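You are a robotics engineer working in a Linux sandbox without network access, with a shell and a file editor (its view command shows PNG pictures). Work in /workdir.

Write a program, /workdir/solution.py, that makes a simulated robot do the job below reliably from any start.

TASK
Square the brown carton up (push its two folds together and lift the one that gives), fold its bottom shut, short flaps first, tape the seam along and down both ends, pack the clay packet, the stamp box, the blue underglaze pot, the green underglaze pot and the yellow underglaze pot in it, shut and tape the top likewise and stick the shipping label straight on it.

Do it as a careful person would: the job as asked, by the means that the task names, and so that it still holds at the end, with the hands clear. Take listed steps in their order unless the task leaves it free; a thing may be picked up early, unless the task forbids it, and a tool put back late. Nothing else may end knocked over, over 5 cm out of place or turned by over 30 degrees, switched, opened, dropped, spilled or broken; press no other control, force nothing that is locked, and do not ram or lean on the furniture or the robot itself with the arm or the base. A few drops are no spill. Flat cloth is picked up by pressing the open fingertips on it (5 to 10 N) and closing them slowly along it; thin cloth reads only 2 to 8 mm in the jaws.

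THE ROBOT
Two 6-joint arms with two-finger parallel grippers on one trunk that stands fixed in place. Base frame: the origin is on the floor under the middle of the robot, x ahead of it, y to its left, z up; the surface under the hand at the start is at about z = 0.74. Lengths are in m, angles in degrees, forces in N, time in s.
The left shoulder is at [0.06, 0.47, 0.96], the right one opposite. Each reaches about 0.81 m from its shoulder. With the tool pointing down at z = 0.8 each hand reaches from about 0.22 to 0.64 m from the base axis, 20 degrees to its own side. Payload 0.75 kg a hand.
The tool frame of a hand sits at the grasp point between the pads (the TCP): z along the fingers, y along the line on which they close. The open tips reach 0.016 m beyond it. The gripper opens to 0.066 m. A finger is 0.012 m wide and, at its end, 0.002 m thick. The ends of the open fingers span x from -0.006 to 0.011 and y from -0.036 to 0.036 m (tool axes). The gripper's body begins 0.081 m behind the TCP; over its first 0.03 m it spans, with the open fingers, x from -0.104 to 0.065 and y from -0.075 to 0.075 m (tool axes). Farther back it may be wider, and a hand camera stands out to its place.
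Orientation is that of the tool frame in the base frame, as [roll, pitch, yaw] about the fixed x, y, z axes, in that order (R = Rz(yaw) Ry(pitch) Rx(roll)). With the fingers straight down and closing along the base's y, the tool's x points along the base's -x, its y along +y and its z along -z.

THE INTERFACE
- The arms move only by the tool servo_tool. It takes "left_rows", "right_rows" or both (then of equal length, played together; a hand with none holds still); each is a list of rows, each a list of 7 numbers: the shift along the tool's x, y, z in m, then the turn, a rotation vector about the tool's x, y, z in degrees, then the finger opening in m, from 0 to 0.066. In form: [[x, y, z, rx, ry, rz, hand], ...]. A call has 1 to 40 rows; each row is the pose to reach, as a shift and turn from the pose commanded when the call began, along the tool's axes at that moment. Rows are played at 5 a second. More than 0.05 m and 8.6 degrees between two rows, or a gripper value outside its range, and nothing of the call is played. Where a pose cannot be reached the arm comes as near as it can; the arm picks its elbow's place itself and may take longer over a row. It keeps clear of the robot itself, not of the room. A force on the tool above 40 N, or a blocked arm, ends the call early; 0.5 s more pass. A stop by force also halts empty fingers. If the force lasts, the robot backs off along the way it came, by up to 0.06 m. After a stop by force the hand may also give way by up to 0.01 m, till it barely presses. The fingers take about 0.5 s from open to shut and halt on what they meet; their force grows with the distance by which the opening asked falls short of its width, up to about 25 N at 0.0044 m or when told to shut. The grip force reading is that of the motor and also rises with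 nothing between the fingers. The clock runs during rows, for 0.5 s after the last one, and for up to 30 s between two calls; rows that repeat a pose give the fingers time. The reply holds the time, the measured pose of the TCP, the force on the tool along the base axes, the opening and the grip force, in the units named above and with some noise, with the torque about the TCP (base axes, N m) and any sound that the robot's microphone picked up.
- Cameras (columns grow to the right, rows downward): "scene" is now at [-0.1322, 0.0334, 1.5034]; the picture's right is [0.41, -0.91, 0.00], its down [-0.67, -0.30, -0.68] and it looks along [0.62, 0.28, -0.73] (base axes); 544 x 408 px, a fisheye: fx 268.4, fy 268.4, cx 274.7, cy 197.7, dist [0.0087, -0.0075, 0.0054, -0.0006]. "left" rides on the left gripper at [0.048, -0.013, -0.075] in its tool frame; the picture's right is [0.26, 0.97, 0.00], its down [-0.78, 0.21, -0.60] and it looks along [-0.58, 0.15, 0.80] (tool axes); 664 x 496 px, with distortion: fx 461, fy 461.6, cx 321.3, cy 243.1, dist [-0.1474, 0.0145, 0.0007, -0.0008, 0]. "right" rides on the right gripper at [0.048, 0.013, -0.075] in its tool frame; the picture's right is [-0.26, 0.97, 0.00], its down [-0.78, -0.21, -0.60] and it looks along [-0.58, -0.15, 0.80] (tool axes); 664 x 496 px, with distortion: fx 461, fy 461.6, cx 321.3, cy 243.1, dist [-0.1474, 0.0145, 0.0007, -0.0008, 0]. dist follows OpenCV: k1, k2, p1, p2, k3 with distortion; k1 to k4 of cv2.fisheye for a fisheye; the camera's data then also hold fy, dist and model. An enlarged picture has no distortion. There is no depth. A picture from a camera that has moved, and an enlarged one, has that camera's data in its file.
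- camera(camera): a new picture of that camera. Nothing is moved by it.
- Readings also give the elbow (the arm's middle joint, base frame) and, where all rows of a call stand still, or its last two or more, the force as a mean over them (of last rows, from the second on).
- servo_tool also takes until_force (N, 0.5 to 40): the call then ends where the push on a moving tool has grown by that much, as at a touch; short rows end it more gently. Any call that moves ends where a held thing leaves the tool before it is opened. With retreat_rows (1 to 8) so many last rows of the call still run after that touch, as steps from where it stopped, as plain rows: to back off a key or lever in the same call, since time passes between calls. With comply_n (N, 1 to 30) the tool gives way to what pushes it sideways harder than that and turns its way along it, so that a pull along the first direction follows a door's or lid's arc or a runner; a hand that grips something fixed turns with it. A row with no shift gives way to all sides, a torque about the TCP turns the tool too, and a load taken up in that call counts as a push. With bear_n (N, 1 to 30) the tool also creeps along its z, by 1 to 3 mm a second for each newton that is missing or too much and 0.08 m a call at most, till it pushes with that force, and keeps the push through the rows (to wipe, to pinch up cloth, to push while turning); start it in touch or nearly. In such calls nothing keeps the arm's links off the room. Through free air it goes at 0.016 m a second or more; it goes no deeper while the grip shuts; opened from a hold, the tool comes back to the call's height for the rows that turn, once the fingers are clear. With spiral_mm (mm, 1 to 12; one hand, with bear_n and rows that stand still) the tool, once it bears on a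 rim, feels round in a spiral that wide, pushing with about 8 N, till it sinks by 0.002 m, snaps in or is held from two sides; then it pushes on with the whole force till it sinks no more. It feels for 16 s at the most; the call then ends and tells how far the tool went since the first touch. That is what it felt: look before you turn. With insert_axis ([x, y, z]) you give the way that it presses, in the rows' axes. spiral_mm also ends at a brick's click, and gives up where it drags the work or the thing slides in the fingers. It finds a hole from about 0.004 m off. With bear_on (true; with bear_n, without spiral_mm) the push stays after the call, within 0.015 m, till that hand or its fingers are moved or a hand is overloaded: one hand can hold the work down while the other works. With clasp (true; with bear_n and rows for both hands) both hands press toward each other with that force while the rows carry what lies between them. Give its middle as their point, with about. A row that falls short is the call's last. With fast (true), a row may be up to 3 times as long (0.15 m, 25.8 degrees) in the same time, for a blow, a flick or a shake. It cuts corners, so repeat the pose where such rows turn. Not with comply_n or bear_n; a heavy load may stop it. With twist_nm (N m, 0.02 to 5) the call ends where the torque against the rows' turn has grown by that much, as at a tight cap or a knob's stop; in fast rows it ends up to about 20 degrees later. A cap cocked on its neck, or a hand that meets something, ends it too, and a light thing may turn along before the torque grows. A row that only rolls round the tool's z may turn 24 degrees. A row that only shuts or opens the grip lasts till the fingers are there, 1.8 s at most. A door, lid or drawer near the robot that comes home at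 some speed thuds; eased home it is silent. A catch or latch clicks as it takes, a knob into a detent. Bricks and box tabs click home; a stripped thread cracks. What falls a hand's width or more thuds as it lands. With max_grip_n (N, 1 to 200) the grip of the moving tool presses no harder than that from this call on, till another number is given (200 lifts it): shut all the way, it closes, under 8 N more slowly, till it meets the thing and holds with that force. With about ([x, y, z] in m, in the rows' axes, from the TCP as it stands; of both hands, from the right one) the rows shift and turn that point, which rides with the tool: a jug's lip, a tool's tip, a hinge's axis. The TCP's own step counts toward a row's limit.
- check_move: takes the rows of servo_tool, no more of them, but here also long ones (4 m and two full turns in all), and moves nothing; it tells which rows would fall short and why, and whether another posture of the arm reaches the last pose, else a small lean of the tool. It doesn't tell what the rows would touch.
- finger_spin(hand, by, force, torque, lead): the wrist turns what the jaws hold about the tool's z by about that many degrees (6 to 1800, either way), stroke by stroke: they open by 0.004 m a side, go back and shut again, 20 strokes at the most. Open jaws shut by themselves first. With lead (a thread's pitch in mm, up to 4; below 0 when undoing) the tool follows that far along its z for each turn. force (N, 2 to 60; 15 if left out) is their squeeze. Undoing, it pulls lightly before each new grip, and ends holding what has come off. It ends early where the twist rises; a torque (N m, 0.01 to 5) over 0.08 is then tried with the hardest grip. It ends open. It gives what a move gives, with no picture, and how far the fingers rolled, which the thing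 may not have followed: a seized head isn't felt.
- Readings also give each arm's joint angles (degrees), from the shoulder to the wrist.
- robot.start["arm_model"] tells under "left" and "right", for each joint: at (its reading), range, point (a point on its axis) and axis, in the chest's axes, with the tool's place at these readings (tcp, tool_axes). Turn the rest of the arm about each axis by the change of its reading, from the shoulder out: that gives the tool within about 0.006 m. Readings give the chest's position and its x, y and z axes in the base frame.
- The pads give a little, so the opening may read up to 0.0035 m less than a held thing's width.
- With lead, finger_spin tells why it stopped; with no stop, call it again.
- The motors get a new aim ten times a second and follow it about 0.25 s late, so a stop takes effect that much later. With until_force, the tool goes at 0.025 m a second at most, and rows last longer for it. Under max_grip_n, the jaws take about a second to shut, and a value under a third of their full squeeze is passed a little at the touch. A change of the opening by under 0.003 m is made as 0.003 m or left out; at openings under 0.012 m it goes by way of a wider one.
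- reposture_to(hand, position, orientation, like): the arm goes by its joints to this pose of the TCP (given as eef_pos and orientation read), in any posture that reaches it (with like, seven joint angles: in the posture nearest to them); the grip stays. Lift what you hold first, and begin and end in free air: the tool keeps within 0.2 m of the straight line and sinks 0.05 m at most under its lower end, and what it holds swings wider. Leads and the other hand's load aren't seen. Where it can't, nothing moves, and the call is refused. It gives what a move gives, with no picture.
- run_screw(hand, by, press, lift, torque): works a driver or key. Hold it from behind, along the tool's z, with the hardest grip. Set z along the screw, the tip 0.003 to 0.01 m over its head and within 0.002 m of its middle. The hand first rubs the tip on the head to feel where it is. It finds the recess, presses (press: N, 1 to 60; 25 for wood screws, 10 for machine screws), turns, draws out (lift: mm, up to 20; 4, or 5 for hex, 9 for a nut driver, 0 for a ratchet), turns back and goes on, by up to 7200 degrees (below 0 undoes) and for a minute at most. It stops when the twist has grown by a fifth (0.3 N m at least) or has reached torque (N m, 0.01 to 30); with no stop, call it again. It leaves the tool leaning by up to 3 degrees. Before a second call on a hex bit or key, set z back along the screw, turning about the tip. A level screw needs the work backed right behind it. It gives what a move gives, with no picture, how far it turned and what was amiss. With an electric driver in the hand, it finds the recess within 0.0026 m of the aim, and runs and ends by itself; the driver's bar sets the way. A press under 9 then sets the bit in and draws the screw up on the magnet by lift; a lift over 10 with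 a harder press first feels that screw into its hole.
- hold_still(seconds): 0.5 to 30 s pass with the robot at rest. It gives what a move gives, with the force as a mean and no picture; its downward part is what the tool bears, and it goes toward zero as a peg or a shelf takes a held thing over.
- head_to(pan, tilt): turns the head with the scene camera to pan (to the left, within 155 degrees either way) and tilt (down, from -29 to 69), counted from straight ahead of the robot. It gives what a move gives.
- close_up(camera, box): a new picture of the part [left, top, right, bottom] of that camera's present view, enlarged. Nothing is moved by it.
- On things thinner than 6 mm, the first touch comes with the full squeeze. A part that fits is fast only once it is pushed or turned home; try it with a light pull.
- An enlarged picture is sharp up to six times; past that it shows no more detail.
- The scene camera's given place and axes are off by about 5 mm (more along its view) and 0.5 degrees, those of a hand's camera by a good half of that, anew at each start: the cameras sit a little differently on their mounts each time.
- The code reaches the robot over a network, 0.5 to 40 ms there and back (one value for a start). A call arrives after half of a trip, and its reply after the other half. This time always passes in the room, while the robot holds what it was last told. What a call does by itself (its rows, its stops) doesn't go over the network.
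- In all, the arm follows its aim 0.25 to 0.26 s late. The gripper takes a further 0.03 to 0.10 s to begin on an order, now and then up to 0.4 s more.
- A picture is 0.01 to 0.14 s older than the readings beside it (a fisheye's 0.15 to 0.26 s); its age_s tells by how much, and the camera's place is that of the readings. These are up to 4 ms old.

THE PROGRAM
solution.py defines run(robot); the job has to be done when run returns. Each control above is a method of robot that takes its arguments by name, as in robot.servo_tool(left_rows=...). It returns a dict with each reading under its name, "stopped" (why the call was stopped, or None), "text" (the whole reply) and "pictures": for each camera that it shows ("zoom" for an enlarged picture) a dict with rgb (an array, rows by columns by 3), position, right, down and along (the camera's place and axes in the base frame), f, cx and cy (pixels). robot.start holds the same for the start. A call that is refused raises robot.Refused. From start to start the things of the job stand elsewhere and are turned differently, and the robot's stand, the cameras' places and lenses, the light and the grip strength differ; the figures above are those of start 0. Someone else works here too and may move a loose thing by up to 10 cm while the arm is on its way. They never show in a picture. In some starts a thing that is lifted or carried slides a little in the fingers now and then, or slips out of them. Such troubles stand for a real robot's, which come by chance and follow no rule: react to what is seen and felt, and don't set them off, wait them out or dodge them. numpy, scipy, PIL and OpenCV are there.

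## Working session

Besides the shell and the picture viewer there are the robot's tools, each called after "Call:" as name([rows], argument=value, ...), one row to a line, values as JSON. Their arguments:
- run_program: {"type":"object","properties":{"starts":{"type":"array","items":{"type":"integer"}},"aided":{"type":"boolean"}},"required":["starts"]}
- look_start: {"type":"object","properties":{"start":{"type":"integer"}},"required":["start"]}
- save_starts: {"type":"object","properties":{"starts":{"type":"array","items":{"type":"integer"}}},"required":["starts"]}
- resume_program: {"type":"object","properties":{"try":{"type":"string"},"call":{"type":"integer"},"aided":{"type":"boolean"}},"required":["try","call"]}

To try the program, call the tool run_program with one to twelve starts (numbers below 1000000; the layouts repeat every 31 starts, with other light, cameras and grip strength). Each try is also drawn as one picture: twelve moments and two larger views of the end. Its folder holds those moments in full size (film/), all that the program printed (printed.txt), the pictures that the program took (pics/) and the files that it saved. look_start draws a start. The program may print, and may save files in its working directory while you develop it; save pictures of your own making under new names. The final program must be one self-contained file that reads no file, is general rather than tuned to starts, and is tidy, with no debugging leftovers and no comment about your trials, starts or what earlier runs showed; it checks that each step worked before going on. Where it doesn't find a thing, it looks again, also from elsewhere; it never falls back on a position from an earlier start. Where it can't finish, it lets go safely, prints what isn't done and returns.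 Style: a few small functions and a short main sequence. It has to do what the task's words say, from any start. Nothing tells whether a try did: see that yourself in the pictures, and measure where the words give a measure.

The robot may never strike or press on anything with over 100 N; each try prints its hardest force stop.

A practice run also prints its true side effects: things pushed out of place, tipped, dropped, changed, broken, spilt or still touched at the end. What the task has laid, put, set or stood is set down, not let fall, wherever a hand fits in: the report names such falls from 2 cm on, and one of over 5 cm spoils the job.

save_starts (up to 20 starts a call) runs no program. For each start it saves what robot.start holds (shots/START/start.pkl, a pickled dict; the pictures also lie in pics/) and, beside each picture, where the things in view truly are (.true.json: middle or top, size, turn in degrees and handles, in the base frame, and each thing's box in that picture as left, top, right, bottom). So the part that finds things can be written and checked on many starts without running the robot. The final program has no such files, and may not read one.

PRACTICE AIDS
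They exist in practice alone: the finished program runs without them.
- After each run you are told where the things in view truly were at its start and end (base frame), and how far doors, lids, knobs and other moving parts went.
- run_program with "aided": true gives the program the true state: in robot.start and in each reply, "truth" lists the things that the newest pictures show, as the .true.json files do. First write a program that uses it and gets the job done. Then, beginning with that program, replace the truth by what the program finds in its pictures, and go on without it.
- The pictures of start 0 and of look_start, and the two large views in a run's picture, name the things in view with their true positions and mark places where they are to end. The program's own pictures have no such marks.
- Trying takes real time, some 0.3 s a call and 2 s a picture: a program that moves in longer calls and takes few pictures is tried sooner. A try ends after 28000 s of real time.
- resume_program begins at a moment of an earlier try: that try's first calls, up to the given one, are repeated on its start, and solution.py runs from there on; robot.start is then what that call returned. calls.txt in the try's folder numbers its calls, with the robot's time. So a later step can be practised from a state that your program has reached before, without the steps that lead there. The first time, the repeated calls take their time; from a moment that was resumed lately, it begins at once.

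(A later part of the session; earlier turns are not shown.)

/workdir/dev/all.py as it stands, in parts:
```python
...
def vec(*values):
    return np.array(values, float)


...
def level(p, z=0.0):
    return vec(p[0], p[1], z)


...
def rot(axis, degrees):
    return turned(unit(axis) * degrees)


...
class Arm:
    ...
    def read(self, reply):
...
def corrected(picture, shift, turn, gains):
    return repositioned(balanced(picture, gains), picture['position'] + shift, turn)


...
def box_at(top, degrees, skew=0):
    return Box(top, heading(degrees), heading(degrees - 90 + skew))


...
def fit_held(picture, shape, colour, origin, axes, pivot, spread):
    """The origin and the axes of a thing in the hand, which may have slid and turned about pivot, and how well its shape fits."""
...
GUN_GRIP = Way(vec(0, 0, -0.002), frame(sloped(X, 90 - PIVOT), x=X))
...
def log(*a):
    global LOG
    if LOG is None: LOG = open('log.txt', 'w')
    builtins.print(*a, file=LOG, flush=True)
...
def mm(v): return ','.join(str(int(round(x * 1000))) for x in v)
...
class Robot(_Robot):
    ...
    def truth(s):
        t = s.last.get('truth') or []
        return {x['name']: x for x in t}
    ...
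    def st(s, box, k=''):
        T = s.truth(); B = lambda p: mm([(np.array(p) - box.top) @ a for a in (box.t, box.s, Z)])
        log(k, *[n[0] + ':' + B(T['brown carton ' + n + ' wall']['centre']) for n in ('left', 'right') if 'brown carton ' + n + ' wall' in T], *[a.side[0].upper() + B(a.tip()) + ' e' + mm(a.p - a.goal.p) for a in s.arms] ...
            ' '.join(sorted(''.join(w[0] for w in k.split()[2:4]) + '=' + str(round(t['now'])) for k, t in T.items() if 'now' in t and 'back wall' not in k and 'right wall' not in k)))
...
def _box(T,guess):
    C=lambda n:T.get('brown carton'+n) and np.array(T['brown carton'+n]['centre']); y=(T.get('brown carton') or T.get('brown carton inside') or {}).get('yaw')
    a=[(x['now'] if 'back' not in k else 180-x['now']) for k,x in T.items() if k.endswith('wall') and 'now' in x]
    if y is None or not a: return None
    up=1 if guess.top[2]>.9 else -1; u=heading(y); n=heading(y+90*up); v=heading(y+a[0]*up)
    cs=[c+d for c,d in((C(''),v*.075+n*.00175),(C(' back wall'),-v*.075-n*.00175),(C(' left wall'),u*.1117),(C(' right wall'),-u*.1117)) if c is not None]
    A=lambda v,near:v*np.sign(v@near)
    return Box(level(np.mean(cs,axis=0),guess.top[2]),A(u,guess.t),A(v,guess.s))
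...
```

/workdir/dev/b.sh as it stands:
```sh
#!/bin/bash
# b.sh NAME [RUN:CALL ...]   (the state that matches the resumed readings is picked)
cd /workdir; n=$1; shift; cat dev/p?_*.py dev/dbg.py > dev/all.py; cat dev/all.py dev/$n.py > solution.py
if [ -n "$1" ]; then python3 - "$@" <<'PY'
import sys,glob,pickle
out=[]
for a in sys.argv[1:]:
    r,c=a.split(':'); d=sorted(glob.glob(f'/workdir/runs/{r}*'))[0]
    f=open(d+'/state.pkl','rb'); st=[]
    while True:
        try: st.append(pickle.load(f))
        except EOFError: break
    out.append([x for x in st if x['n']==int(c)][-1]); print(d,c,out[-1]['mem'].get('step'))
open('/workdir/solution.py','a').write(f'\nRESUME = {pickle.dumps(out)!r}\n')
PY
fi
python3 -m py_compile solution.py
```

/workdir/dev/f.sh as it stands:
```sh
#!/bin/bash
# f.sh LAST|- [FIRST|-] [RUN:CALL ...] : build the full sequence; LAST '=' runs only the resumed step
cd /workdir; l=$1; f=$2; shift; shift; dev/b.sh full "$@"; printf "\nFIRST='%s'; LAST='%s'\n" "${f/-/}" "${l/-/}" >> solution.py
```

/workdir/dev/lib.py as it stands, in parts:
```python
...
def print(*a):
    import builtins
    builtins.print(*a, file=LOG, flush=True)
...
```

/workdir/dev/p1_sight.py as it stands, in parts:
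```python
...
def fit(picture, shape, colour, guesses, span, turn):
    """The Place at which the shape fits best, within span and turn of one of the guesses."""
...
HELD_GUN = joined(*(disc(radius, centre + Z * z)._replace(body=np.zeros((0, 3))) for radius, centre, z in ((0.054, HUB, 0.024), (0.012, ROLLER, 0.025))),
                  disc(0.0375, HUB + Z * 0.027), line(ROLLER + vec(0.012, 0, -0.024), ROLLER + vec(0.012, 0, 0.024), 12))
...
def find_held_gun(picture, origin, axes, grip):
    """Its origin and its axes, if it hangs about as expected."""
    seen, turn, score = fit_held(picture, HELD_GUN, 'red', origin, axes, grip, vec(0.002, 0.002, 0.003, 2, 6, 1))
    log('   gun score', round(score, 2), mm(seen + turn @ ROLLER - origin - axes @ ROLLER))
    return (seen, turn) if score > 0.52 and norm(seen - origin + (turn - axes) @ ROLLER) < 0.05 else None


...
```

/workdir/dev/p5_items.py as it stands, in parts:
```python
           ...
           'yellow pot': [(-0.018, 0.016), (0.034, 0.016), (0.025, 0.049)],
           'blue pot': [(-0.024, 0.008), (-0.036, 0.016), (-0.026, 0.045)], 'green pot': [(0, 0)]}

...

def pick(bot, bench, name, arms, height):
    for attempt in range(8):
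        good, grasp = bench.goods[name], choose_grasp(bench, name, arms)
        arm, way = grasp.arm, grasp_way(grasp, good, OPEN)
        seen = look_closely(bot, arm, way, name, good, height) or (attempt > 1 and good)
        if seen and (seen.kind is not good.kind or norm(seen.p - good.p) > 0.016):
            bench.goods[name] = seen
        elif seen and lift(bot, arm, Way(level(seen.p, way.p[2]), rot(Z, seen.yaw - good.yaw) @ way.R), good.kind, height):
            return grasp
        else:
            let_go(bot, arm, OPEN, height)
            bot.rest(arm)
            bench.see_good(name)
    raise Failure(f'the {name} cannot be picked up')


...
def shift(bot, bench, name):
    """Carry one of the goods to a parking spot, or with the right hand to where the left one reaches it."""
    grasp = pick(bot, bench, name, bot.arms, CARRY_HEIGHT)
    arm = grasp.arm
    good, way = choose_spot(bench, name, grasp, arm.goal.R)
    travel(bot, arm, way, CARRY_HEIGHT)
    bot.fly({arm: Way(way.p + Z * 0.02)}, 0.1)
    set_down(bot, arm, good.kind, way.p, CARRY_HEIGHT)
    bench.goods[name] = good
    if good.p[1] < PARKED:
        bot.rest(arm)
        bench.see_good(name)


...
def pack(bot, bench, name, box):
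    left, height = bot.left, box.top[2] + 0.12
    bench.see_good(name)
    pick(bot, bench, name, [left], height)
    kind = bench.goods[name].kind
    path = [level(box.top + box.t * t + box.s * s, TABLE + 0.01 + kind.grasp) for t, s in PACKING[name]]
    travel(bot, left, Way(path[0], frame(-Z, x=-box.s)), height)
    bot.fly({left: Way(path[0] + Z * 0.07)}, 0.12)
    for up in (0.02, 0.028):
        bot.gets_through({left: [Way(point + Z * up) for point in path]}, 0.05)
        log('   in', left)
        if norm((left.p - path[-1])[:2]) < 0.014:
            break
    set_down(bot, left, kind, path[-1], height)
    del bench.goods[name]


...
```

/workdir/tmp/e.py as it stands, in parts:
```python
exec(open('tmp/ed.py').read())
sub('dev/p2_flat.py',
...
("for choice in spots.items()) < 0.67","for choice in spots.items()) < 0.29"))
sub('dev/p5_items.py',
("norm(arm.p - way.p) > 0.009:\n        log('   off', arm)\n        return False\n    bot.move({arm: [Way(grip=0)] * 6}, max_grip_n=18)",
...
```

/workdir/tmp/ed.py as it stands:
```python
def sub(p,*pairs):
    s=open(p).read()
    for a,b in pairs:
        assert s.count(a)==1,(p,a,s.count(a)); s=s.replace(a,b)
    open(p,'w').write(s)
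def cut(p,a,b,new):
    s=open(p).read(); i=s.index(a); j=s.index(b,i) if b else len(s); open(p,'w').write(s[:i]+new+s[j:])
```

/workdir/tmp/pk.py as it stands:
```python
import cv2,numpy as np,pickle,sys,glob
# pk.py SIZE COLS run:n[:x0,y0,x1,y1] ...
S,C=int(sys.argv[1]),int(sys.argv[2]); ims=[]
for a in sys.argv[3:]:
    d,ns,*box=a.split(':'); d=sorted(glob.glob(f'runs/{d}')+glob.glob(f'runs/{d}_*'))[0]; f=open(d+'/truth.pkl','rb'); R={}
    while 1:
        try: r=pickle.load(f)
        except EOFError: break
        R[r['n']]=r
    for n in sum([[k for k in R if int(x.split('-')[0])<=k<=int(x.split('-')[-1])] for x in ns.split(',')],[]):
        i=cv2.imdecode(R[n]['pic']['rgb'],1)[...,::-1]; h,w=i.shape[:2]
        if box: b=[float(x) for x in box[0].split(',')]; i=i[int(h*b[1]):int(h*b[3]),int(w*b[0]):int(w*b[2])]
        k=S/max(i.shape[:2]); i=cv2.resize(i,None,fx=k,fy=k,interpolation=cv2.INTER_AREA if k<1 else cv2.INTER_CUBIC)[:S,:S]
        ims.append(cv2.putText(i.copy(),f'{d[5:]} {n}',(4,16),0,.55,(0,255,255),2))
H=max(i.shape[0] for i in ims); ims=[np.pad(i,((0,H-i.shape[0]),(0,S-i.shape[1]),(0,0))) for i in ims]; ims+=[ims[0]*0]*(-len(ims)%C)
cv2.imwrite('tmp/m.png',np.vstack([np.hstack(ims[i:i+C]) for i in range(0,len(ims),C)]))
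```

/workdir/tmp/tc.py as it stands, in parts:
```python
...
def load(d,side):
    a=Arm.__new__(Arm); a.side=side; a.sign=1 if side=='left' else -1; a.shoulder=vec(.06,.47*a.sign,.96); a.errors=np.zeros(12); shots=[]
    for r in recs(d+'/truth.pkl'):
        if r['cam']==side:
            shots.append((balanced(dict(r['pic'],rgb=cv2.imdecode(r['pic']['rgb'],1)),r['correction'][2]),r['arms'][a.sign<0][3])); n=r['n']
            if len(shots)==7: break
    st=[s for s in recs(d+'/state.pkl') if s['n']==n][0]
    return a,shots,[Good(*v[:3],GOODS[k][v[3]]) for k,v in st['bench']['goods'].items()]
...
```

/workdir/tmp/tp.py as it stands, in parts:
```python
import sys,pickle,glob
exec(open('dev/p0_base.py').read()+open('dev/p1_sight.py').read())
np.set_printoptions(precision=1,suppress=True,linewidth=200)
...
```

```bash
cd /workdir && python3 tmp/pk.py 400 3 131_start36:331,347,362,377,395,404:0.2,0.15,0.8,0.75; python3 - <<'E'
import pickle
f=open('/workdir/runs/131_start36/truth.pkl','rb')
while 1:
    try: r=pickle.load(f)
    except EOFError: break
    if 330<r['n']<430 and r['cam']=='zoom':
        print(r['n'],[(t['name'][:6],[round(x*1000) for x in t['centre']],t['yaw'],t.get('tilt')) for t in r['truth'] if any(k in t['name'] for k in('clay','stamp','pot')) and t['centre'][1]<.3])
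E
```

```text
331 [('stamp ', [389, 19, 765], -88.0, 1)]
332 [('stamp ', [389, 19, 765], -88.0, 1)]
347 [('clay p', [390, 107, 767], -92.0, 0), ('stamp ', [387, -12, 765], -89.0, 1)]
348 [('clay p', [390, 107, 767], -92.0, 0), ('stamp ', [387, -12, 765], -89.0, 1)]
362 [('clay p', [402, 141, 767], -91.0, 0), ('stamp ', [396, -16, 766], -91.0, 1), ('yellow', [419, 79, 770], -9.0, 6)]
363 [('clay p', [402, 141, 767], -91.0, 0), ('stamp ', [396, -16, 766], -91.0, 1), ('yellow', [419, 79, 770], -9.0, 6)]
377 [('clay p', [410, 137, 767], -92.0, 0), ('stamp ', [401, -28, 766], -95.0, 1), ('blue u', [421, 30, 771], -89.0, 8), ('yellow', [427, 90, 771], -11.0, 1)]
378 [('clay p', [410, 137, 767], -92.0, 1), ('stamp ', [401, -28, 766], -95.0, 1), ('blue u', [421, 30, 771], -89.0, 8), ('yellow', [427, 90, 771], -11.0, 1)]
395 [('clay p', [410, 137, 766], -93.0, 0), ('stamp ', [400, -28, 763], -95.0, 0), ('blue u', [429, 23, 769], -90.0, 9), ('green ', [373, 57, 764], 85.0, 88), ('yellow', [426, 83, 770], -11.0, 11)]
404 [('clay p', [356, -22, 766], -41.0, 0), ('stamp ', [478, -132, 763], -44.0, 0), ('blue u', [456, -78, 769], -38.0, 9), ('green ', [394, -99, 764], 136.0, 88), ('yellow', [408, -43, 770], 40.0, 11)]
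409 [('clay p', [356, -20, 766], -41.0, 1), ('stamp ', [479, -129, 763], -44.0, 0), ('blue u', [456, -75, 769], -38.0, 9), ('green ', [395, -97, 764], 136.0, 88), ('yellow', [408, -40, 770], 40.0, 11)]
413 [('clay p', [354, -31, 766], -39.0, 0), ('stamp ', [482, -136, 763], -42.0, 0), ('blue u', [456, -82, 769], -35.0, 8), ('green ', [394, -105, 764], 139.0, 88), ('yellow', [408, -51, 769], 42.0, 10)]
```

View /workdir/tmp/m.png

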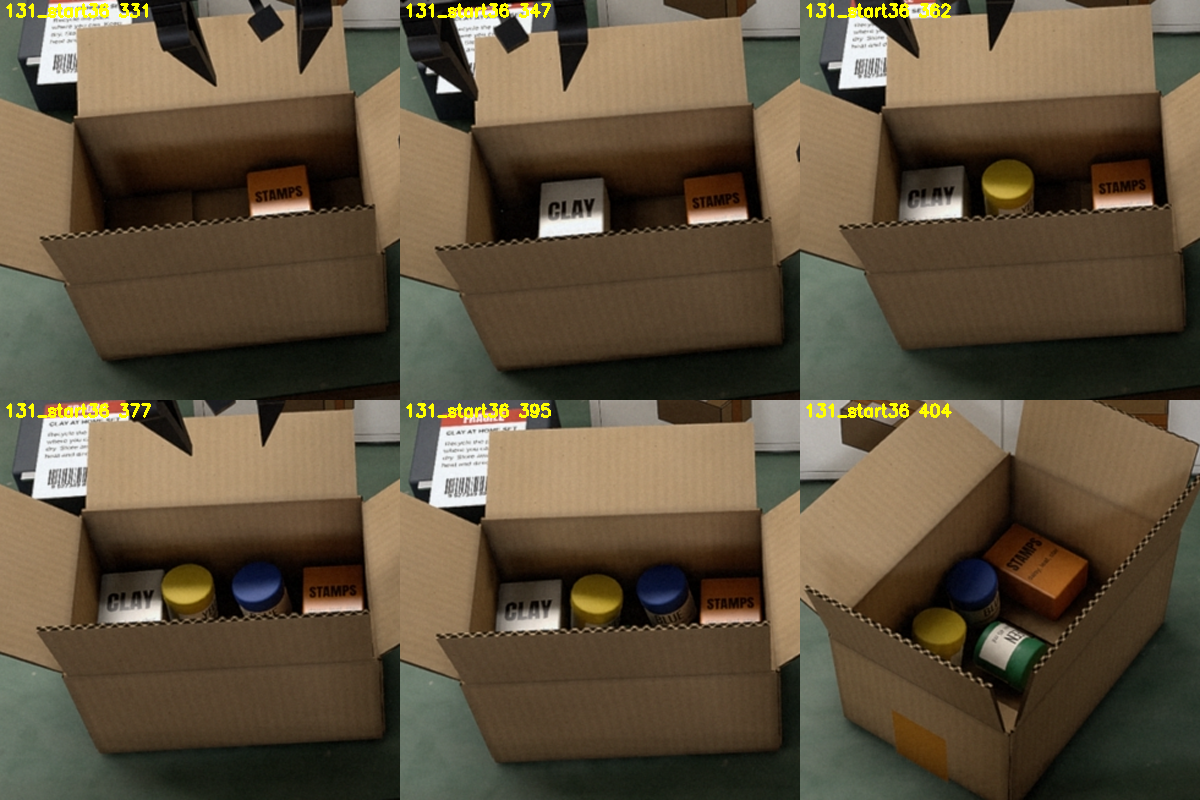

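```bash
cd /workdir && cat > tmp/pe.py <<'E'
import sys,glob,pickle,re,numpy as np
sys.path.insert(0,'dev'); import all as S
for d in sorted(sum([glob.glob(f'runs/{r}_*') for r in sys.argv[1:]],[])):
    L=open(d+'/log.txt').read()
    if '## pack' not in L or '## back' not in L: continue
    P=L.split('## pack')[1].split('## back')[0]; n0=int(P.split()[0]); n1=int(L.split('## back')[1].split()[0])
    seen=np.array([[int(a),int(b)] for a,b in re.findall(r"seen \w+ \w+ \('(-?\d+),(-?\d+),0'",P)])
    boxes=[int(x) for x in re.findall(r'\n(\d+) box',P)]
    f=open(d+'/truth.pkl','rb'); R={}
    while 1:
        try: r=pickle.load(f)
        except EOFError: break
        R[r['n']]=r
    T={t['name']:t for t in R[boxes[1]]['truth']}
    b=S._box(T,S.box_at(S.vec(.4,.06,.851),90)); st=T.get('stamp box')
    e=st and b and ((np.array(st['centre'])-b.top)@np.column_stack([b.s,b.t])*1000-(16,-42)).round()
    last=[R[k] for k in R if n1<k<n1+16 and R[k]['cam']=='zoom']; tl={}
    for r in last:
        for t in r['truth']:
            if 'pot' in t['name']: tl[t['name'][0]]=t.get('tilt')
    print(d[5:],'seen',seen[0],np.median(seen,axis=0),'placed err',e,tl)
E
python3 tmp/pe.py 127 128 130 131
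```

```text
127_start1 seen [0 2] [-1.  2.] placed err [0. 4.] {'b': 7, 'g': 0, 'y': 2}
127_start11 seen [2 0] [2. 0.] placed err [-2.  7.] {'b': 7, 'g': 0, 'y': 11}
127_start13 seen [-1  2] [-1.  2.] placed err [-4.  2.] {'b': 33, 'g': 0, 'y': 8}
127_start16 seen [ 1 -2] [ 0. -1.] placed err [-5.  1.] {'b': 8, 'g': 0, 'y': 12}
127_start6 seen [-1  1] [-1.  1.] placed err [1. 2.] {'b': 7, 'g': 0, 'y': 11}
127_start8 seen [1 0] [1. 1.] placed err [ 17. -10.] {'b': 0, 'g': 6, 'y': 5}
128_start14 seen [-1  1] [-1.  1.] placed err [0. 0.] {'b': 7, 'g': 0, 'y': 10}
128_start15 seen [2 4] [0. 3.] placed err [-3.  1.] {'b': 8, 'g': 0, 'y': 11}
128_start17 seen [0 1] [1. 2.] placed err [-3.  1.] {'b': 7, 'g': 0, 'y': 11}
128_start18 seen [-1  3] [-2.  3.] placed err [-1.  1.] {'b': 7, 'g': 0, 'y': 11}
128_start19 seen [8 2] [2. 1.] placed err [-5.  7.] {'b': 7, 'g': 0, 'y': 10}
128_start23 seen [-9  5] [-10.   6.] placed err [ 6. -4.] {'b': 9, 'g': 0, 'y': 9}
128_start24 seen [10  1] [10.  1.] placed err [-12.   1.] {'b': 6, 'g': 0, 'y': 2}
128_start8 seen [2 0] [2. 1.] placed err [2. 4.] {'b': 7, 'g': 0, 'y': 12}
130_start0 seen [-5  1] [-5.  2.] placed err [3. 2.] {'b': 7, 'g': 0, 'y': 2}
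130_start2 seen [-4  1] [-4.  1.] placed err [-2.  2.] {'b': 6, 'g': 0, 'y': 11}
130_start25 seen [10  1] [10.  2.] placed err [-12.   3.] {'b': 7, 'g': 0, 'y': 12}
130_start26 seen [1 2] [0. 2.] placed err [-0.  2.] {'b': 7, 'g': 0, 'y': 12}
130_start27 seen [6 0] [6.5 0. ] placed err [-6.  3.] {'b': 8, 'g': 0, 'y': 88}
130_start28 seen [2 3] [0. 3.] placed err [-0. -1.] {'b': 8, 'g': 0, 'y': 12}
130_start30 seen [-1  3] [-1.  4.] placed err [-2.  3.] {'b': 7, 'g': 0, 'y': 10}
131_start29 seen [0 2] [0. 3.] placed err [1. 1.] {'b': 7, 'g': 0, 'y': 10}
131_start34 seen [-8  1] [-13.   2.] placed err [3. 2.] {'b': 8, 'g': 0, 'y': 1}
131_start35 seen [1 1] [0. 1.] placed err [-2.  4.] {'b': 8, 'g': 0, 'y': 11}
131_start36 seen [-9  2] [-9.  3.] placed err [10.  3.] {'b': 9, 'g': 88, 'y': 11}
131_start37 seen [-5  0] [-2.  2.] placed err [2. 3.] {'b': 7, 'g': 0, 'y': 2}
131_start38 seen [-1  3] [-2.  5.] placed err [5. 2.] {'b': 7, 'g': 0, 'y': 10}
131_start40 seen [ 7 -3] [ 7. -1.] placed err [ 1. 11.] {'b': 6, 'g': 0, 'y': 11}
131_start41 seen [1 1] [0. 1.] placed err [-1.  2.] {'b': 7, 'g': 0, 'y': 10}
131_start43 seen [1 0] [0. 1.] placed err [-5.  5.] {'b': 7, 'g': 0, 'y': 11}
131_start51 seen [-4  2] [-4.  4.] placed err [-4.  3.] {'b': 8, 'g': 0, 'y': 11}
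131_start52 seen [3 1] [2. 1.] placed err [-94. 615.] {'b': 8, 'g': 0, 'y': 10}
131_start53 seen [3 0] [3. 1.] placed err [1. 2.] {'b': 7, 'g': 0, 'y': 2}
```

```bash
cd /workdir && awk '/## pack/,/## short2/' runs/130_start27/log.txt | grep -v "score\|^   T\|heard\|grip" | cut -c1-70 | tail -17; python3 - <<'E'
import pickle
f=open('/workdir/runs/130_start27/truth.pkl','rb')
while 1:
    try: r=pickle.load(f)
    except EOFError: break
    if 350<r['n']<420 and r['cam']=='zoom':
        print(r['n'],[(t['name'][:6],[round(x*1000) for x in t['centre']],t.get('tilt')) for t in r['truth'] if any(k in t['name'] for k in('clay','stamp','pot')) and t['centre'][1]<.3])
E
```

```text
   seen yellow pot ('6,0,0', 0, np.float64(0.83), 0.046)
   in L p425,92,807 e0,-1,-1 r0,0,-1 f-5,5,0 w39 q47,44,70,-2,67,44 |
   down L p426,91,788 e1,-3,2 r0,0,-1 f-1,0,4 w39 q47,47,70,-2,65,44 |
373 box 373,68,851 89 skew 2 err 5,2 0,0 -69,-52,-7,-52 bt=-9 ft=-73 l
   seen blue pot ('7,1,0', 0, np.float64(0.81), 0.046)
   in L p418,45,807 e1,1,-1 r0,0,0 f-5,7,0 w39 q51,51,57,-2,74,49 |
   ! 385 persist>pack_all>pack>set_down>gets_through stopped in row 3 
385 L p417,39,791 e0,0,0 r0,0,0 f3,-3,-4 w39 q51,53,57,-1,72,49 |
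   down L p417,39,791 e0,0,0 r0,0,0 f3,-3,-4 w39 q51,53,57,-1,72,49 |
388 box 373,68,851 89 skew 3 err 5,2 0,1 -68,-52,-8,-51 bb=90 bt=-9 ft
   seen green pot ('7,1,0', 0, np.float64(0.76), 0.046)
   in L p372,68,809 e-1,0,1 r0,0,0 f0,-1,1 w39 q53,41,76,-2,65,52 |
   down L p372,68,786 e-1,0,0 r0,0,0 f0,0,1 w39 q53,44,77,-2,62,52 |
## back 403
406 box 373,68,851 89 skew 3 err 5,2 0,0 -69,-51,-8,-52 bt=-9 lt=-49 r
415 box 389,-87,851 135 skew 2 err 4,1 -1,0 -64,-17,-7,-14 bt=-9 rt=-1
## short2 415
358 [('clay p', [387, 119, 767], 0), ('stamp ', [380, -1, 764], 1)]
359 [('clay p', [387, 119, 767], 0), ('stamp ', [380, -1, 764], 1)]
373 [('clay p', [385, 151, 766], 0), ('stamp ', [377, 0, 764], 0), ('yellow', [414, 89, 769], 7)]
374 [('clay p', [385, 150, 766], 0), ('stamp ', [377, 0, 764], 0), ('yellow', [414, 89, 769], 7)]
388 [('clay p', [385, 150, 766], 0), ('stamp ', [380, -14, 763], 0), ('blue u', [410, 36, 770], 7), ('yellow', [418, 80, 764], 88)]
389 [('clay p', [385, 150, 766], 0), ('stamp ', [380, -14, 763], 0), ('blue u', [410, 36, 770], 7), ('yellow', [418, 80, 764], 88)]
406 [('clay p', [385, 150, 766], 0), ('stamp ', [380, -14, 763], 0), ('blue u', [410, 36, 770], 8), ('green ', [364, 69, 767], 0), ('yellow', [418, 80, 764], 88)]
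415 [('clay p', [336, -18, 766], 0), ('stamp ', [453, -134, 763], 0), ('blue u', [436, -79, 770], 8), ('green ', [381, -89, 767], 0), ('yellow', [409, -42, 764], 88)]
```

```bash
cd /workdir && python3 - <<'E'
exec(open('tmp/ed.py').read())
sub('dev/p5_items.py',("(-0.036, 0.016), (-0.026, 0.045)], 'green pot': [(0, 0)]}","(-0.036, 0.016), (-0.028, 0.032)], 'green pot': [(0.018, 0)]}"),
("""def pick(bot, bench, name, arms, height):
""","""def pick(bot, bench, name, arms, height):
    \"\"\"The grasp, and how far the hand found the good from where the head's camera sees it.\"\"\"
"""),
("            return grasp\n","            return grasp, seen.p - good.p\n"),
("    grasp = pick(bot","    grasp, _ = pick(bot"),
("    pick(bot, bench, name, [left], height)\n","    _, offset = pick(bot, bench, name, [left], height)\n"),
("level(box.top + box.t * t + box.s * s,","level(box.top + 0.8 * offset + box.t * t + box.s * s,"))
E
awk '/## long2/,/strip/' runs/131_start53/log.txt | grep -v "^   T" | cut -c1-150 | grep -A9 "gun [0-9]"
```

```text
   gun 420,-497,769 -17 0,0,0 -1
   gun score 0.55 -9,-6,3
450 seen -110,-16,52 held 3,2,-26 -3,12,-1
-155,40 115 pv 13 1 true -154,4,17 be 114 ln 0 f 5,-5,-6 l:112,0,-57
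-150,-42 134 pv 13 1 true -140,5,-63 be 134 ln 0 f 7,-6,-3 l:112,0,-57
-126,-42 134 pv 13 0 true -125,6,-71 be 133 ln 1 f -10,8,-6 l:112,0,-57
   ! 455 persist>seal>tape>roll_tape>roll_up_far_end>go>gets_through heard: rip
-125,-32 134,9 pv 11 -8 true -124,2,-69 be 127 ln -2 f -15,7,-8 l:112,0,-57
   ! 456 persist>seal>tape>roll_tape>roll_up_far_end>go>gets_through heard: snap, rip
-125,8 130,8 pv 12 -8 true -124,3,-30 be 123 ln -2 f -8,1,-8 l:112,0,-57
```

```bash
cd /workdir && cat > tmp/gs.py <<'E'
import sys,glob,re,numpy as np
o=[]
for d in sorted(sum([glob.glob(f'runs/{r}_*') for r in sys.argv[1:]],[])):
    L=open(d+'/log.txt').read()
    for m in re.finditer(r'gun score ([\d.]+) (\S+)\n\d+ seen (\S+) held (\S+) (\S+)\n(?:   !.*\n)*-155,40 115 pv (\S+) (\S+) true (\S+)',L):
        v=lambda s:[int(x) for x in s.split(',')]
        t=np.array(v(m[8]))-(-155,0,40); o.append((float(m[1]),*v(m[4]),*v(m[5]),*t,d[5:]))
A=np.array([x[:-1] for x in o]); print(len(A)); print('score hx hy hz rx ry rz et es ez'); print(A.mean(0).round(2)); print(A.std(0).round(2))
print(np.corrcoef(A.T)[-1].round(2))
for x in sorted(o,key=lambda x:x[9]): 
    if abs(x[9]+3)>6: print(*x)
print(np.percentile(A[:,0],[0,5,20,50,90]))
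E
python3 tmp/gs.py 127 128 130 131
```

```text
68
score hx hy hz rx ry rz et es ez
[ 0.67 -7.29  0.44 -9.85 -1.35  5.63 -0.06 -0.47  7.9  -0.09]
[0.02 5.49 0.55 6.43 0.95 4.84 0.24 2.9  6.24 4.61]
[ 0.45 -0.21 -0.4   0.55  0.35 -0.6   0.5   0.38  0.15  1.  ]
0.55 3 2 -26 -3 12 -1 1 4 -23 131_start53
0.66 -8 0 -11 0 -1 0 2 18 4 128_start17
0.66 -5 0 -4 0 1 0 1 7 4 130_start29
0.68 -4 0 -8 0 1 0 1 16 4 131_start29
0.66 -4 0 0 -2 4 0 4 -1 5 127_start13
0.67 -7 0 -2 0 -1 0 -1 10 5 131_start41
0.68 -11 1 -12 -2 2 0 4 7 6 130_start2
0.67 -13 0 -5 -2 0 0 0 -1 6 130_start25
0.68 -1 0 -8 -2 2 0 4 1 6 131_start29
0.67 -14 1 -1 0 -1 0 5 5 6 131_start37
0.68 -10 0 -8 -2 1 0 1 11 7 128_start18
0.68 -11 0 -10 -2 1 0 3 5 8 128_start18
0.68 -12 1 1 0 0 0 6 10 9 131_start37
[0.55 0.65 0.66 0.67 0.68]
```

```bash
cd /workdir && dev/f.sh - - && cat > tmp/gf.py <<'E'
import sys,glob,pickle,re,numpy as np,cv2
sys.path.insert(0,'dev'); import all as S
S.log=lambda *a:None
for d,n in (('131_start53',450),('131_start37',None)):
    if n is None: n=int(re.search(r'(\d+) seen \S+ held',open(f'runs/{d}/log.txt').read())[1])
    f=open(f'runs/{d}/truth.pkl','rb')
    while 1:
        r=pickle.load(f)
        if r['n']==n: break
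    pic=S.corrected(dict(r['pic'],rgb=cv2.imdecode(r['pic']['rgb'],1)),*r['correction']); p,R=r['arms'][1][:2]
    held=S.GUN_GRIP._replace(R=S.rot(S.Y,-7)@S.GUN_GRIP.R); axes=R@held.R.T; origin=p-axes@held.p
    sp=S.vec(0.002, 0.002, 0.003, 2, 6, 1)
    for k in (1,.7,.5,1.4):
        seen,turn,score=S.fit_held(pic,S.HELD_GUN,'red',origin,axes,held.p,sp*k); print(d,k,round(score,3),S.mm(seen+turn@S.ROLLER-origin-axes@S.ROLLER),S.mm(turn.T@(p-seen)))
E
python3 tmp/gf.py
```

```text
131_start53 1 0.551 -9,-6,3 3,2,-28
131_start53 0.7 0.547 -8,-6,2 3,2,-28
131_start53 0.5 0.545 -7,-6,2 2,1,-28
131_start53 1.4 0.675 -9,3,-10 -12,1,-26
131_start37 1 0.68 -19,-14,-10 -12,1,-1
131_start37 0.7 0.678 -18,-14,-10 -13,1,0
131_start37 0.5 0.503 -17,-23,3 1,0,-2
131_start37 1.4 0.684 -20,-13,-9 -12,3,-1
```

```bash
cd /workdir && python3 - <<'E'
exec(open('tmp/ed.py').read())
sub('dev/p1_sight.py',("""    seen, turn, score = fit_held(picture, HELD_GUN, 'red', origin, axes, grip, vec(0.002, 0.002, 0.003, 2, 6, 1))
""","""    spread = vec(0.002, 0.002, 0.003, 2, 6, 1)
    seen, turn, score = max((fit_held(picture, HELD_GUN, 'red', origin, axes, grip, spread * k) for k in (1, 1.4, 1.9)), key=lambda fit: fit[2])
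"""),("if score > 0.52 and","if score > 0.57 and"))
E
cat dev/p1_true.py dev/p2_flat.py
```

```text
# ---------------------------------------------------------------- checking the arms by their cameras

# Where each hand's camera looks at the goods from, and how it is rolled.
VIEWS = {'left': ((0.25, 0.5, 1.05, 90), (0.4, 0.35, 1.05, 120), (0.35, 0.05, 1.1, 90), (0.25, 0.35, 1.05, -120),
                  (0.25, 0.1, 1.05, -120), (0.4, 0.5, 1.1, -60), (0.6, 0.5, 1.05, -60)),
         'right': ((0.25, -0.2, 1.1, -90), (0.45, -0.3, 1.05, -60), (0.45, -0.15, 1.05, -60), (0.6, -0.25, 1.05, 60),
                   (0.25, 0, 1.05, -150), (0.25, -0.05, 1.05, 90), (0.25, -0.25, 1.05, 120))}
# The usual size of each of an arm's errors.
DOUBT = vec(1.2, 0.4, 0.4, 3, 1.5, 1.5, 0.003, 0.003, 0.003, 0.3, 0.3, 0.3)


def viewpoint(arm, view, target):
    place, mount, along = vec(*view[:3]), vec(0.048, -0.013 * arm.sign, -0.075), vec(-0.58, 0.15 * arm.sign, 0.8)
    R = frame(target - place, x=Z) @ rot(Z, view[3]) @ frame(along, x=X).T
    return Way(place - R @ mount, R, OPEN, ZERO)


def top_of(good):
    return level(good.p, TABLE + good.kind.height)


def pixel_of(picture, good, span):
    seen = fit_good(picture, [good.kind], [good], span, good.kind)
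    return project(picture, top_of(seen))[0] if seen else vec(np.nan, np.nan)


def likeliest_errors(arm, shots, goods, pixels):
    """The errors with which the goods come to lie at these pixels of the shots, and how many of them then do."""
    def misses(v):
        tops = [top_of(good) + level(shift) * 0.0015 for good, shift in zip(goods, v[12:].reshape(-1, 2))]
        return np.array([project(arm.camera(*shot, v[:12] * DOUBT), tops) for shot in shots]) - pixels

    v = np.zeros(12 + 2 * len(goods))
    for loss in ('soft_l1', 'cauchy'):
        v = least_squares(lambda v: np.r_[np.nan_to_num(misses(v)).ravel(), v * 0.7], v, loss=loss, f_scale=1.5).x
    return v[:12] * DOUBT, np.sum(np.linalg.norm(misses(v), axis=-1) < 2)


def learn_errors(bot, arm, goods):
    """Look at the goods from many sides, and find the errors that make these pictures agree with the head's."""
    shots, errors = [], np.zeros(12)
    for view in VIEWS[arm.side]:
        bot.swing({arm: viewpoint(arm, view, np.mean([top_of(good) for good in goods], axis=0))}, 0.22)
        shots.append((bot.picture(arm), arm.q))
    bot.rest(arm)
    for span in (0.07, 0.03, 0.015, 0.008):
        pixels = np.array([[pixel_of(arm.camera(*shot, errors), good, span) for good in goods] for shot in shots])
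        errors, agreeing = likeliest_errors(arm, shots, goods, pixels)
    log(bot.n, 'errors', arm.side, errors[:6].round(1), mm(errors[6:9]), agreeing, 'of', np.isfinite(pixels[..., 0]).sum())
    if agreeing >= 21:
        arm.errors = errors


def true_up(bot, bench):
    for arm in bot.arms * 3:
        if not arm.errors.any():
            bench.see_goods()
            learn_errors(bot, arm, list(bench.goods.values()))


# ---------------------------------------------------------------- the lying carton

def together(steps):
    return {arm: [step[arm] for step in steps] for arm in steps[0]}


def on_flat(flat, spot):
    return level(flat.p + rot(Z, flat.yaw) @ spot, FLAT.points[0, 2])


def slide_flat(bot, flat, goal, spots):
    """Press the fingertips on {arm: spot of the carton} and slide it to goal."""
    shift, turn, felt = goal.p - flat.p, goal.yaw - flat.yaw, dict.fromkeys(spots, 0.0)

    def way(arm, share, force, rise):
        at, midway = (on_flat(Place(flat.p + (shift + np.clip(shift / 2, -0.008, 0.008)) * k, flat.yaw + turn * k), spots[arm]) for k in (share, 0.5))
        R = rot(Z, turn * (share - 0.5)) @ frame(-Z, x=level(arm.shoulder - midway))
        return arm.touch(at + Z * (rise + felt[arm]), R, 0.04 / len(spots), -Z * force)

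    def ways(share, force, rise=0.0):
        return {arm: way(arm, share, force, rise) for arm in spots}

    bot.swing(ways(0, 0, 0.14))
    bot.fly(ways(0, 0, 0.025))
    bot.move(ways(0, 4), 0.05)
    felt.update({arm: np.clip(arm.p[2] - arm.goal.p[2], -0.002, 0.003) for arm in spots})
    log('   felt', mm(felt.values()))
    bot.move(together([ways(share, 8) for share in np.linspace(0, 1, 9)]), 0.07)
    bot.fly(together([ways(1, 0), ways(1, 0, 0.14)]))


def pressing_spots(bench, goal):
    """A spot at each end of the flat carton; where that is too far, its middle for the right hand."""
    def effort(arm, spot):
        points = [on_flat(at, spot) for at in (bench.flat, goal)]
        return max(abs(norm((p - arm.shoulder)[:2]) - 0.38) + (p[0] < bench.near + 0.02) for p in points)

    spots = {arm: min((vec(-x * arm.sign, y, 0) for x, y in product((0.14, 0.1), (-0.08, 0, 0.08))), key=partial(effort, arm))
             for arm in bench.bot.arms}
    return spots if max(effort(*choice) for choice in spots.items()) < 0.29 else {bench.bot.right: ZERO}


def bring_flat_in(bot, bench):
    """Slide the flat carton to where both hands reach its folds, clear of the feeder and the tape gun."""
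    x = max(bench.near + 0.035, np.clip(bench.label.p[0] - 0.225, 0.33, max(0.38, bench.near + 0.07)))
    hub, handle = (bench.gun.p + rot(Z, bench.gun.yaw) @ part for part in (HUB, HANDLE))
    goal = Place(vec(x, max(-0.13, hub[1] + 0.34, handle[1] + 0.29), TABLE), -90)
    for _ in range(5):
        bot.rest(*bot.arms)
        flat = bench.see_flat()
        log(bot.n, 'flat', mm(flat.p - goal.p), round(flat.yaw))
        if abs(flat.p - goal.p)[0] < 0.01 and abs(flat.p - goal.p)[1] < 0.025 and abs(flat.yaw - goal.yaw) < 7:
            return
        slide_flat(bot, flat, goal, pressing_spots(bench, goal))
    raise Failure('the flat carton cannot be slid into place')


class Folds:
    """The poses of both hands on the lying carton: the left one stops the left fold, the right one takes the right fold round."""

    def __init__(self, bot, tube):
        self.left, self.right, self.u = bot.left, bot.right, heading(tube.yaw)
        self.stop, self.foot = tube.p - self.u * 0.113 + Z * 0.002, tube.p + self.u * LENGTH / 2 + Z * BOARD

    def wall(self, angle, radius=WIDTH):
        return (self.u * cos(angle) + Z * sin(angle)) * radius

    def side_by_side(self, angle, push):
        R = frame(sloped(-self.u, 54), x=-Z)
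        return at_tip(self.foot + self.wall(angle) + R @ X * 0.006, R, 0.05, push)

    def astride(self, angle, push):
        """The fold in the jaws, which open as it does."""
        slope, opening = np.interp(angle, (84, 100, 135), (42, 56, 68)), np.interp(angle, (42, 60, 88, 100), (0.03, 0.04, 0.056, OPEN))
        R, steep = frame(sloped(-self.u, slope), x=np.cross(self.u, Z)), max(angle, slope)
        depth = opening * cos(slope) / sin(steep) - BOARD / np.tan(np.radians(steep / 2))
        tip = self.foot + self.wall(angle) - self.wall(steep, depth) + self.wall(steep - 90, BOARD)
        return at_tip(tip, R, opening, push, across=-opening / 2 * np.sign(R[2, 1]))

    def ways(self, hold, angle, force=0, down=0, out=0, up=0):
        along = unit(self.u * LENGTH + self.wall(angle))
        R = frame(sloped(self.u, np.interp(angle, (11, 43, 85), (65, 58, 43))), x=np.cross(self.u, Z))
        ways = {self.left: at_tip(self.stop, R, 0, self.u * force - Z * min(3, max(down, force / 6))), self.right: hold(angle, -along * force - Z * down)}
        return {arm: way._replace(p=way.p - self.u * out * arm.sign + Z * up) for arm, way in ways.items()}

    def felt(self, direction):
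        """Take over from the hands where the flat carton's folds are in that direction."""
        missed = [direction * ((arm.p - way.p) @ direction) for arm, way in self.ways(self.side_by_side, 2).items()]
        self.stop, self.foot = self.stop + missed[0], self.foot + missed[1]


def lift_fold(bot, folds):
    """Push the folds together, with the fingertips on the table, and lift the right one."""
    ways = partial(folds.ways, folds.side_by_side)
    bot.swing(ways(2, out=0.03, up=0.12))
    bot.fly(ways(2, out=0.025, up=0.025), 0.1)
    bot.gets_through(ways(2, 0, 1.5, out=0.025), 0.03)
    log('   touch', *bot.arms)
    folds.felt(Z)
    bot.move(together([ways(2, out=0.025, up=0.001), ways(2, out=0.004, up=0.001), ways(2, 7, 1)]), 0.04)
    log('   slid', *bot.arms)
    folds.felt(folds.u)
    bot.move(ways(2, 18, 2), 0.04)
    bot.move(together([ways(*pose) for pose in ((7, 18), (13, 16), (25, 11), (45, 7), (62, 5), (82, 4))]), 0.05)
    bot.call('hold_still', seconds=2)
    bot.fly(together([ways(60, out=0.04, up=0.01), ways(60, out=0.07, up=0.13)]), 0.1)


def push_past_square(bot, folds, tube):
    """The right hand goes on till the carton is seen to lean over; only then may the left one leave it."""
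    for _ in range(4):
        bot.move(folds.ways(folds.astride, 96, 4, 7), 0.05)
        seen = find_tube(bot.zoom(tube.p + folds.u * 0.02, 0.26), tube._replace(angle=94), vec(0.005, 0.008, 2, 5))
        log('   over', seen and (mm(seen.p - tube.p), ii(seen[1:]))); bot.angles()
        if not seen or seen.angle > 91:
            return
        folds.foot = folds.foot - folds.u * 0.0026 * min(97 - seen.angle, 12)
    raise Blocked('the carton does not fold over')


def overfold(bot, tube):
    """Take the lifted fold and press the carton over as far as it goes, so that it springs back to square."""
    (left, right), folds, start = bot.arms, Folds(bot, tube), tube.angle
    ways = partial(folds.ways, folds.astride)

    def wide(pose):
        return {left: pose[left], right: pose[right]._replace(grip=OPEN)}

    bot.swing(wide(ways(start, out=0.04, up=0.13)))
    bot.fly(wide(ways(start, out=0.035, up=0.02)), 0.1)
    bot.move(together([{left: ways(start, out=0.015)[left], right: wide(ways(start))[right]}] + [ways(start, force) for force in (0, 1, 2, 3)]), 0.04)
    bot.move(together([ways(angle, 4, 2 * (angle > 84)) for angle in (*np.linspace(start, 60, 4), 70, 80, 88)]), 0.05)
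    push_past_square(bot, folds, tube)
    bot.move({left: ways(96, out=0.05)[left], right: folds.astride(99, -folds.u * 2 - Z * 9)}, 0.08)
    bot.move({left: ways(96, out=0.15, up=0.1)[left], right: [folds.astride(angle, -folds.u * 2 - Z * down) for angle, down in ((101, 8), (110, 5), (122, 3), (135, 3))]}, 0.08)
    bot.move({right: Way(push=-Z * 14)})
    bot.call('hold_still', seconds=5)
    bot.move({right: [folds.astride(angle, -Z * down) for angle, down in ((133, 3), (120, 2), (108, 2), (98, 1))]
              + [wide(ways(98, out=0.02 + gap, up=gap))[right] for gap in (0.015, 0.08)]}, 0.07)


def open_carton(bot, bench):
    """Lift the fold, and fold the carton over till it stays square by itself."""
    for _ in range(8):
        if not bench.tube or bench.tube.angle < 18:
            bring_flat_in(bot, bench)
            bench.tube = Tube(bench.flat.p - heading(bench.flat.yaw) * (WIDTH / 2 + 0.01), bench.flat.yaw, 33)
            lift_fold(bot, Folds(bot, bench.tube))
            bench.see_tube(vec(0.003, 0.008, 2, 1.5))
        else:
            overfold(bot, bench.tube)
            bench.tube = bench.tube._replace(p=bench.tube.p + heading(bench.tube.yaw) * 0.01, angle=91)
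            if bench.see_tube(vec(0.005, 0.008, 2, 3)).angle > 82:
                return
    raise Failure('the carton does not open')


def stand_up(bot, bench):
    """Pinch the upper bottom flap, draw the carton nearer and tip it over its far end, so that it stands bottom up."""
    right, tube, depth = bot.right, bench.tube, WIDTH + 0.005
    ahead, across = heading(tube.yaw + 90), heading(tube.yaw)

    def way(edge, tilt, slope, grip=0, out=ZERO):
        hinge = edge - sloped(ahead, tilt) * 0.187 + sloped(ahead, tilt - 90) * depth
        return Way(hinge - sloped(ahead, slope) * 0.05 + out, frame(sloped(ahead, slope), x=across), grip)

    start = tube.p + ahead * 0.131 + across * WIDTH * cos(tube.angle)
    end = start - ahead * (start[0] + depth / 2 - bench.station(0).top[0] - 0.01)
    before = way(start, 0, 25, OPEN, -sloped(ahead, 25) * 0.06 - Z * 0.035)
    bot.swing({right: before._replace(p=before.p + Z * 0.1)})
    bot.fly({right: before}, 0.1)
    bot.move({right: [way(start, 0, 25, grip, -Z * down) for grip, down in ((OPEN, 0.018), (0.04, 0.01), (0.02, 0), (0, 0), (0, 0), (0, 0), (0, 0))]}, 0.05)
    clear_of_plate = start - ahead * max(0, start[0] - PLATE[0, 0] - 0.26)
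    bot.move({right: [way(start, 15, 40), way(clear_of_plate, 28, 52), way(end, 30, 53)]})
    bot.angles()
    bot.move({right: [way(end, tilt, slope, 0, -Z * down) for tilt, slope, down in
                      ((37, 55, 0.007), (45, 57, 0.009), (60, 59, 0.009), (75, 60, 0.006), (90, 60, 0))]})
    bot.move({right: [Way(grip=0.04), Way()]})
    bot.fly({right: right.touch(right.goal.p - right.goal.R @ Z * 0.07, right.goal.R)})
    bench.box = box_at(level(end + ahead * depth / 2, BOTTOM_UP), tube.yaw + 180)
```

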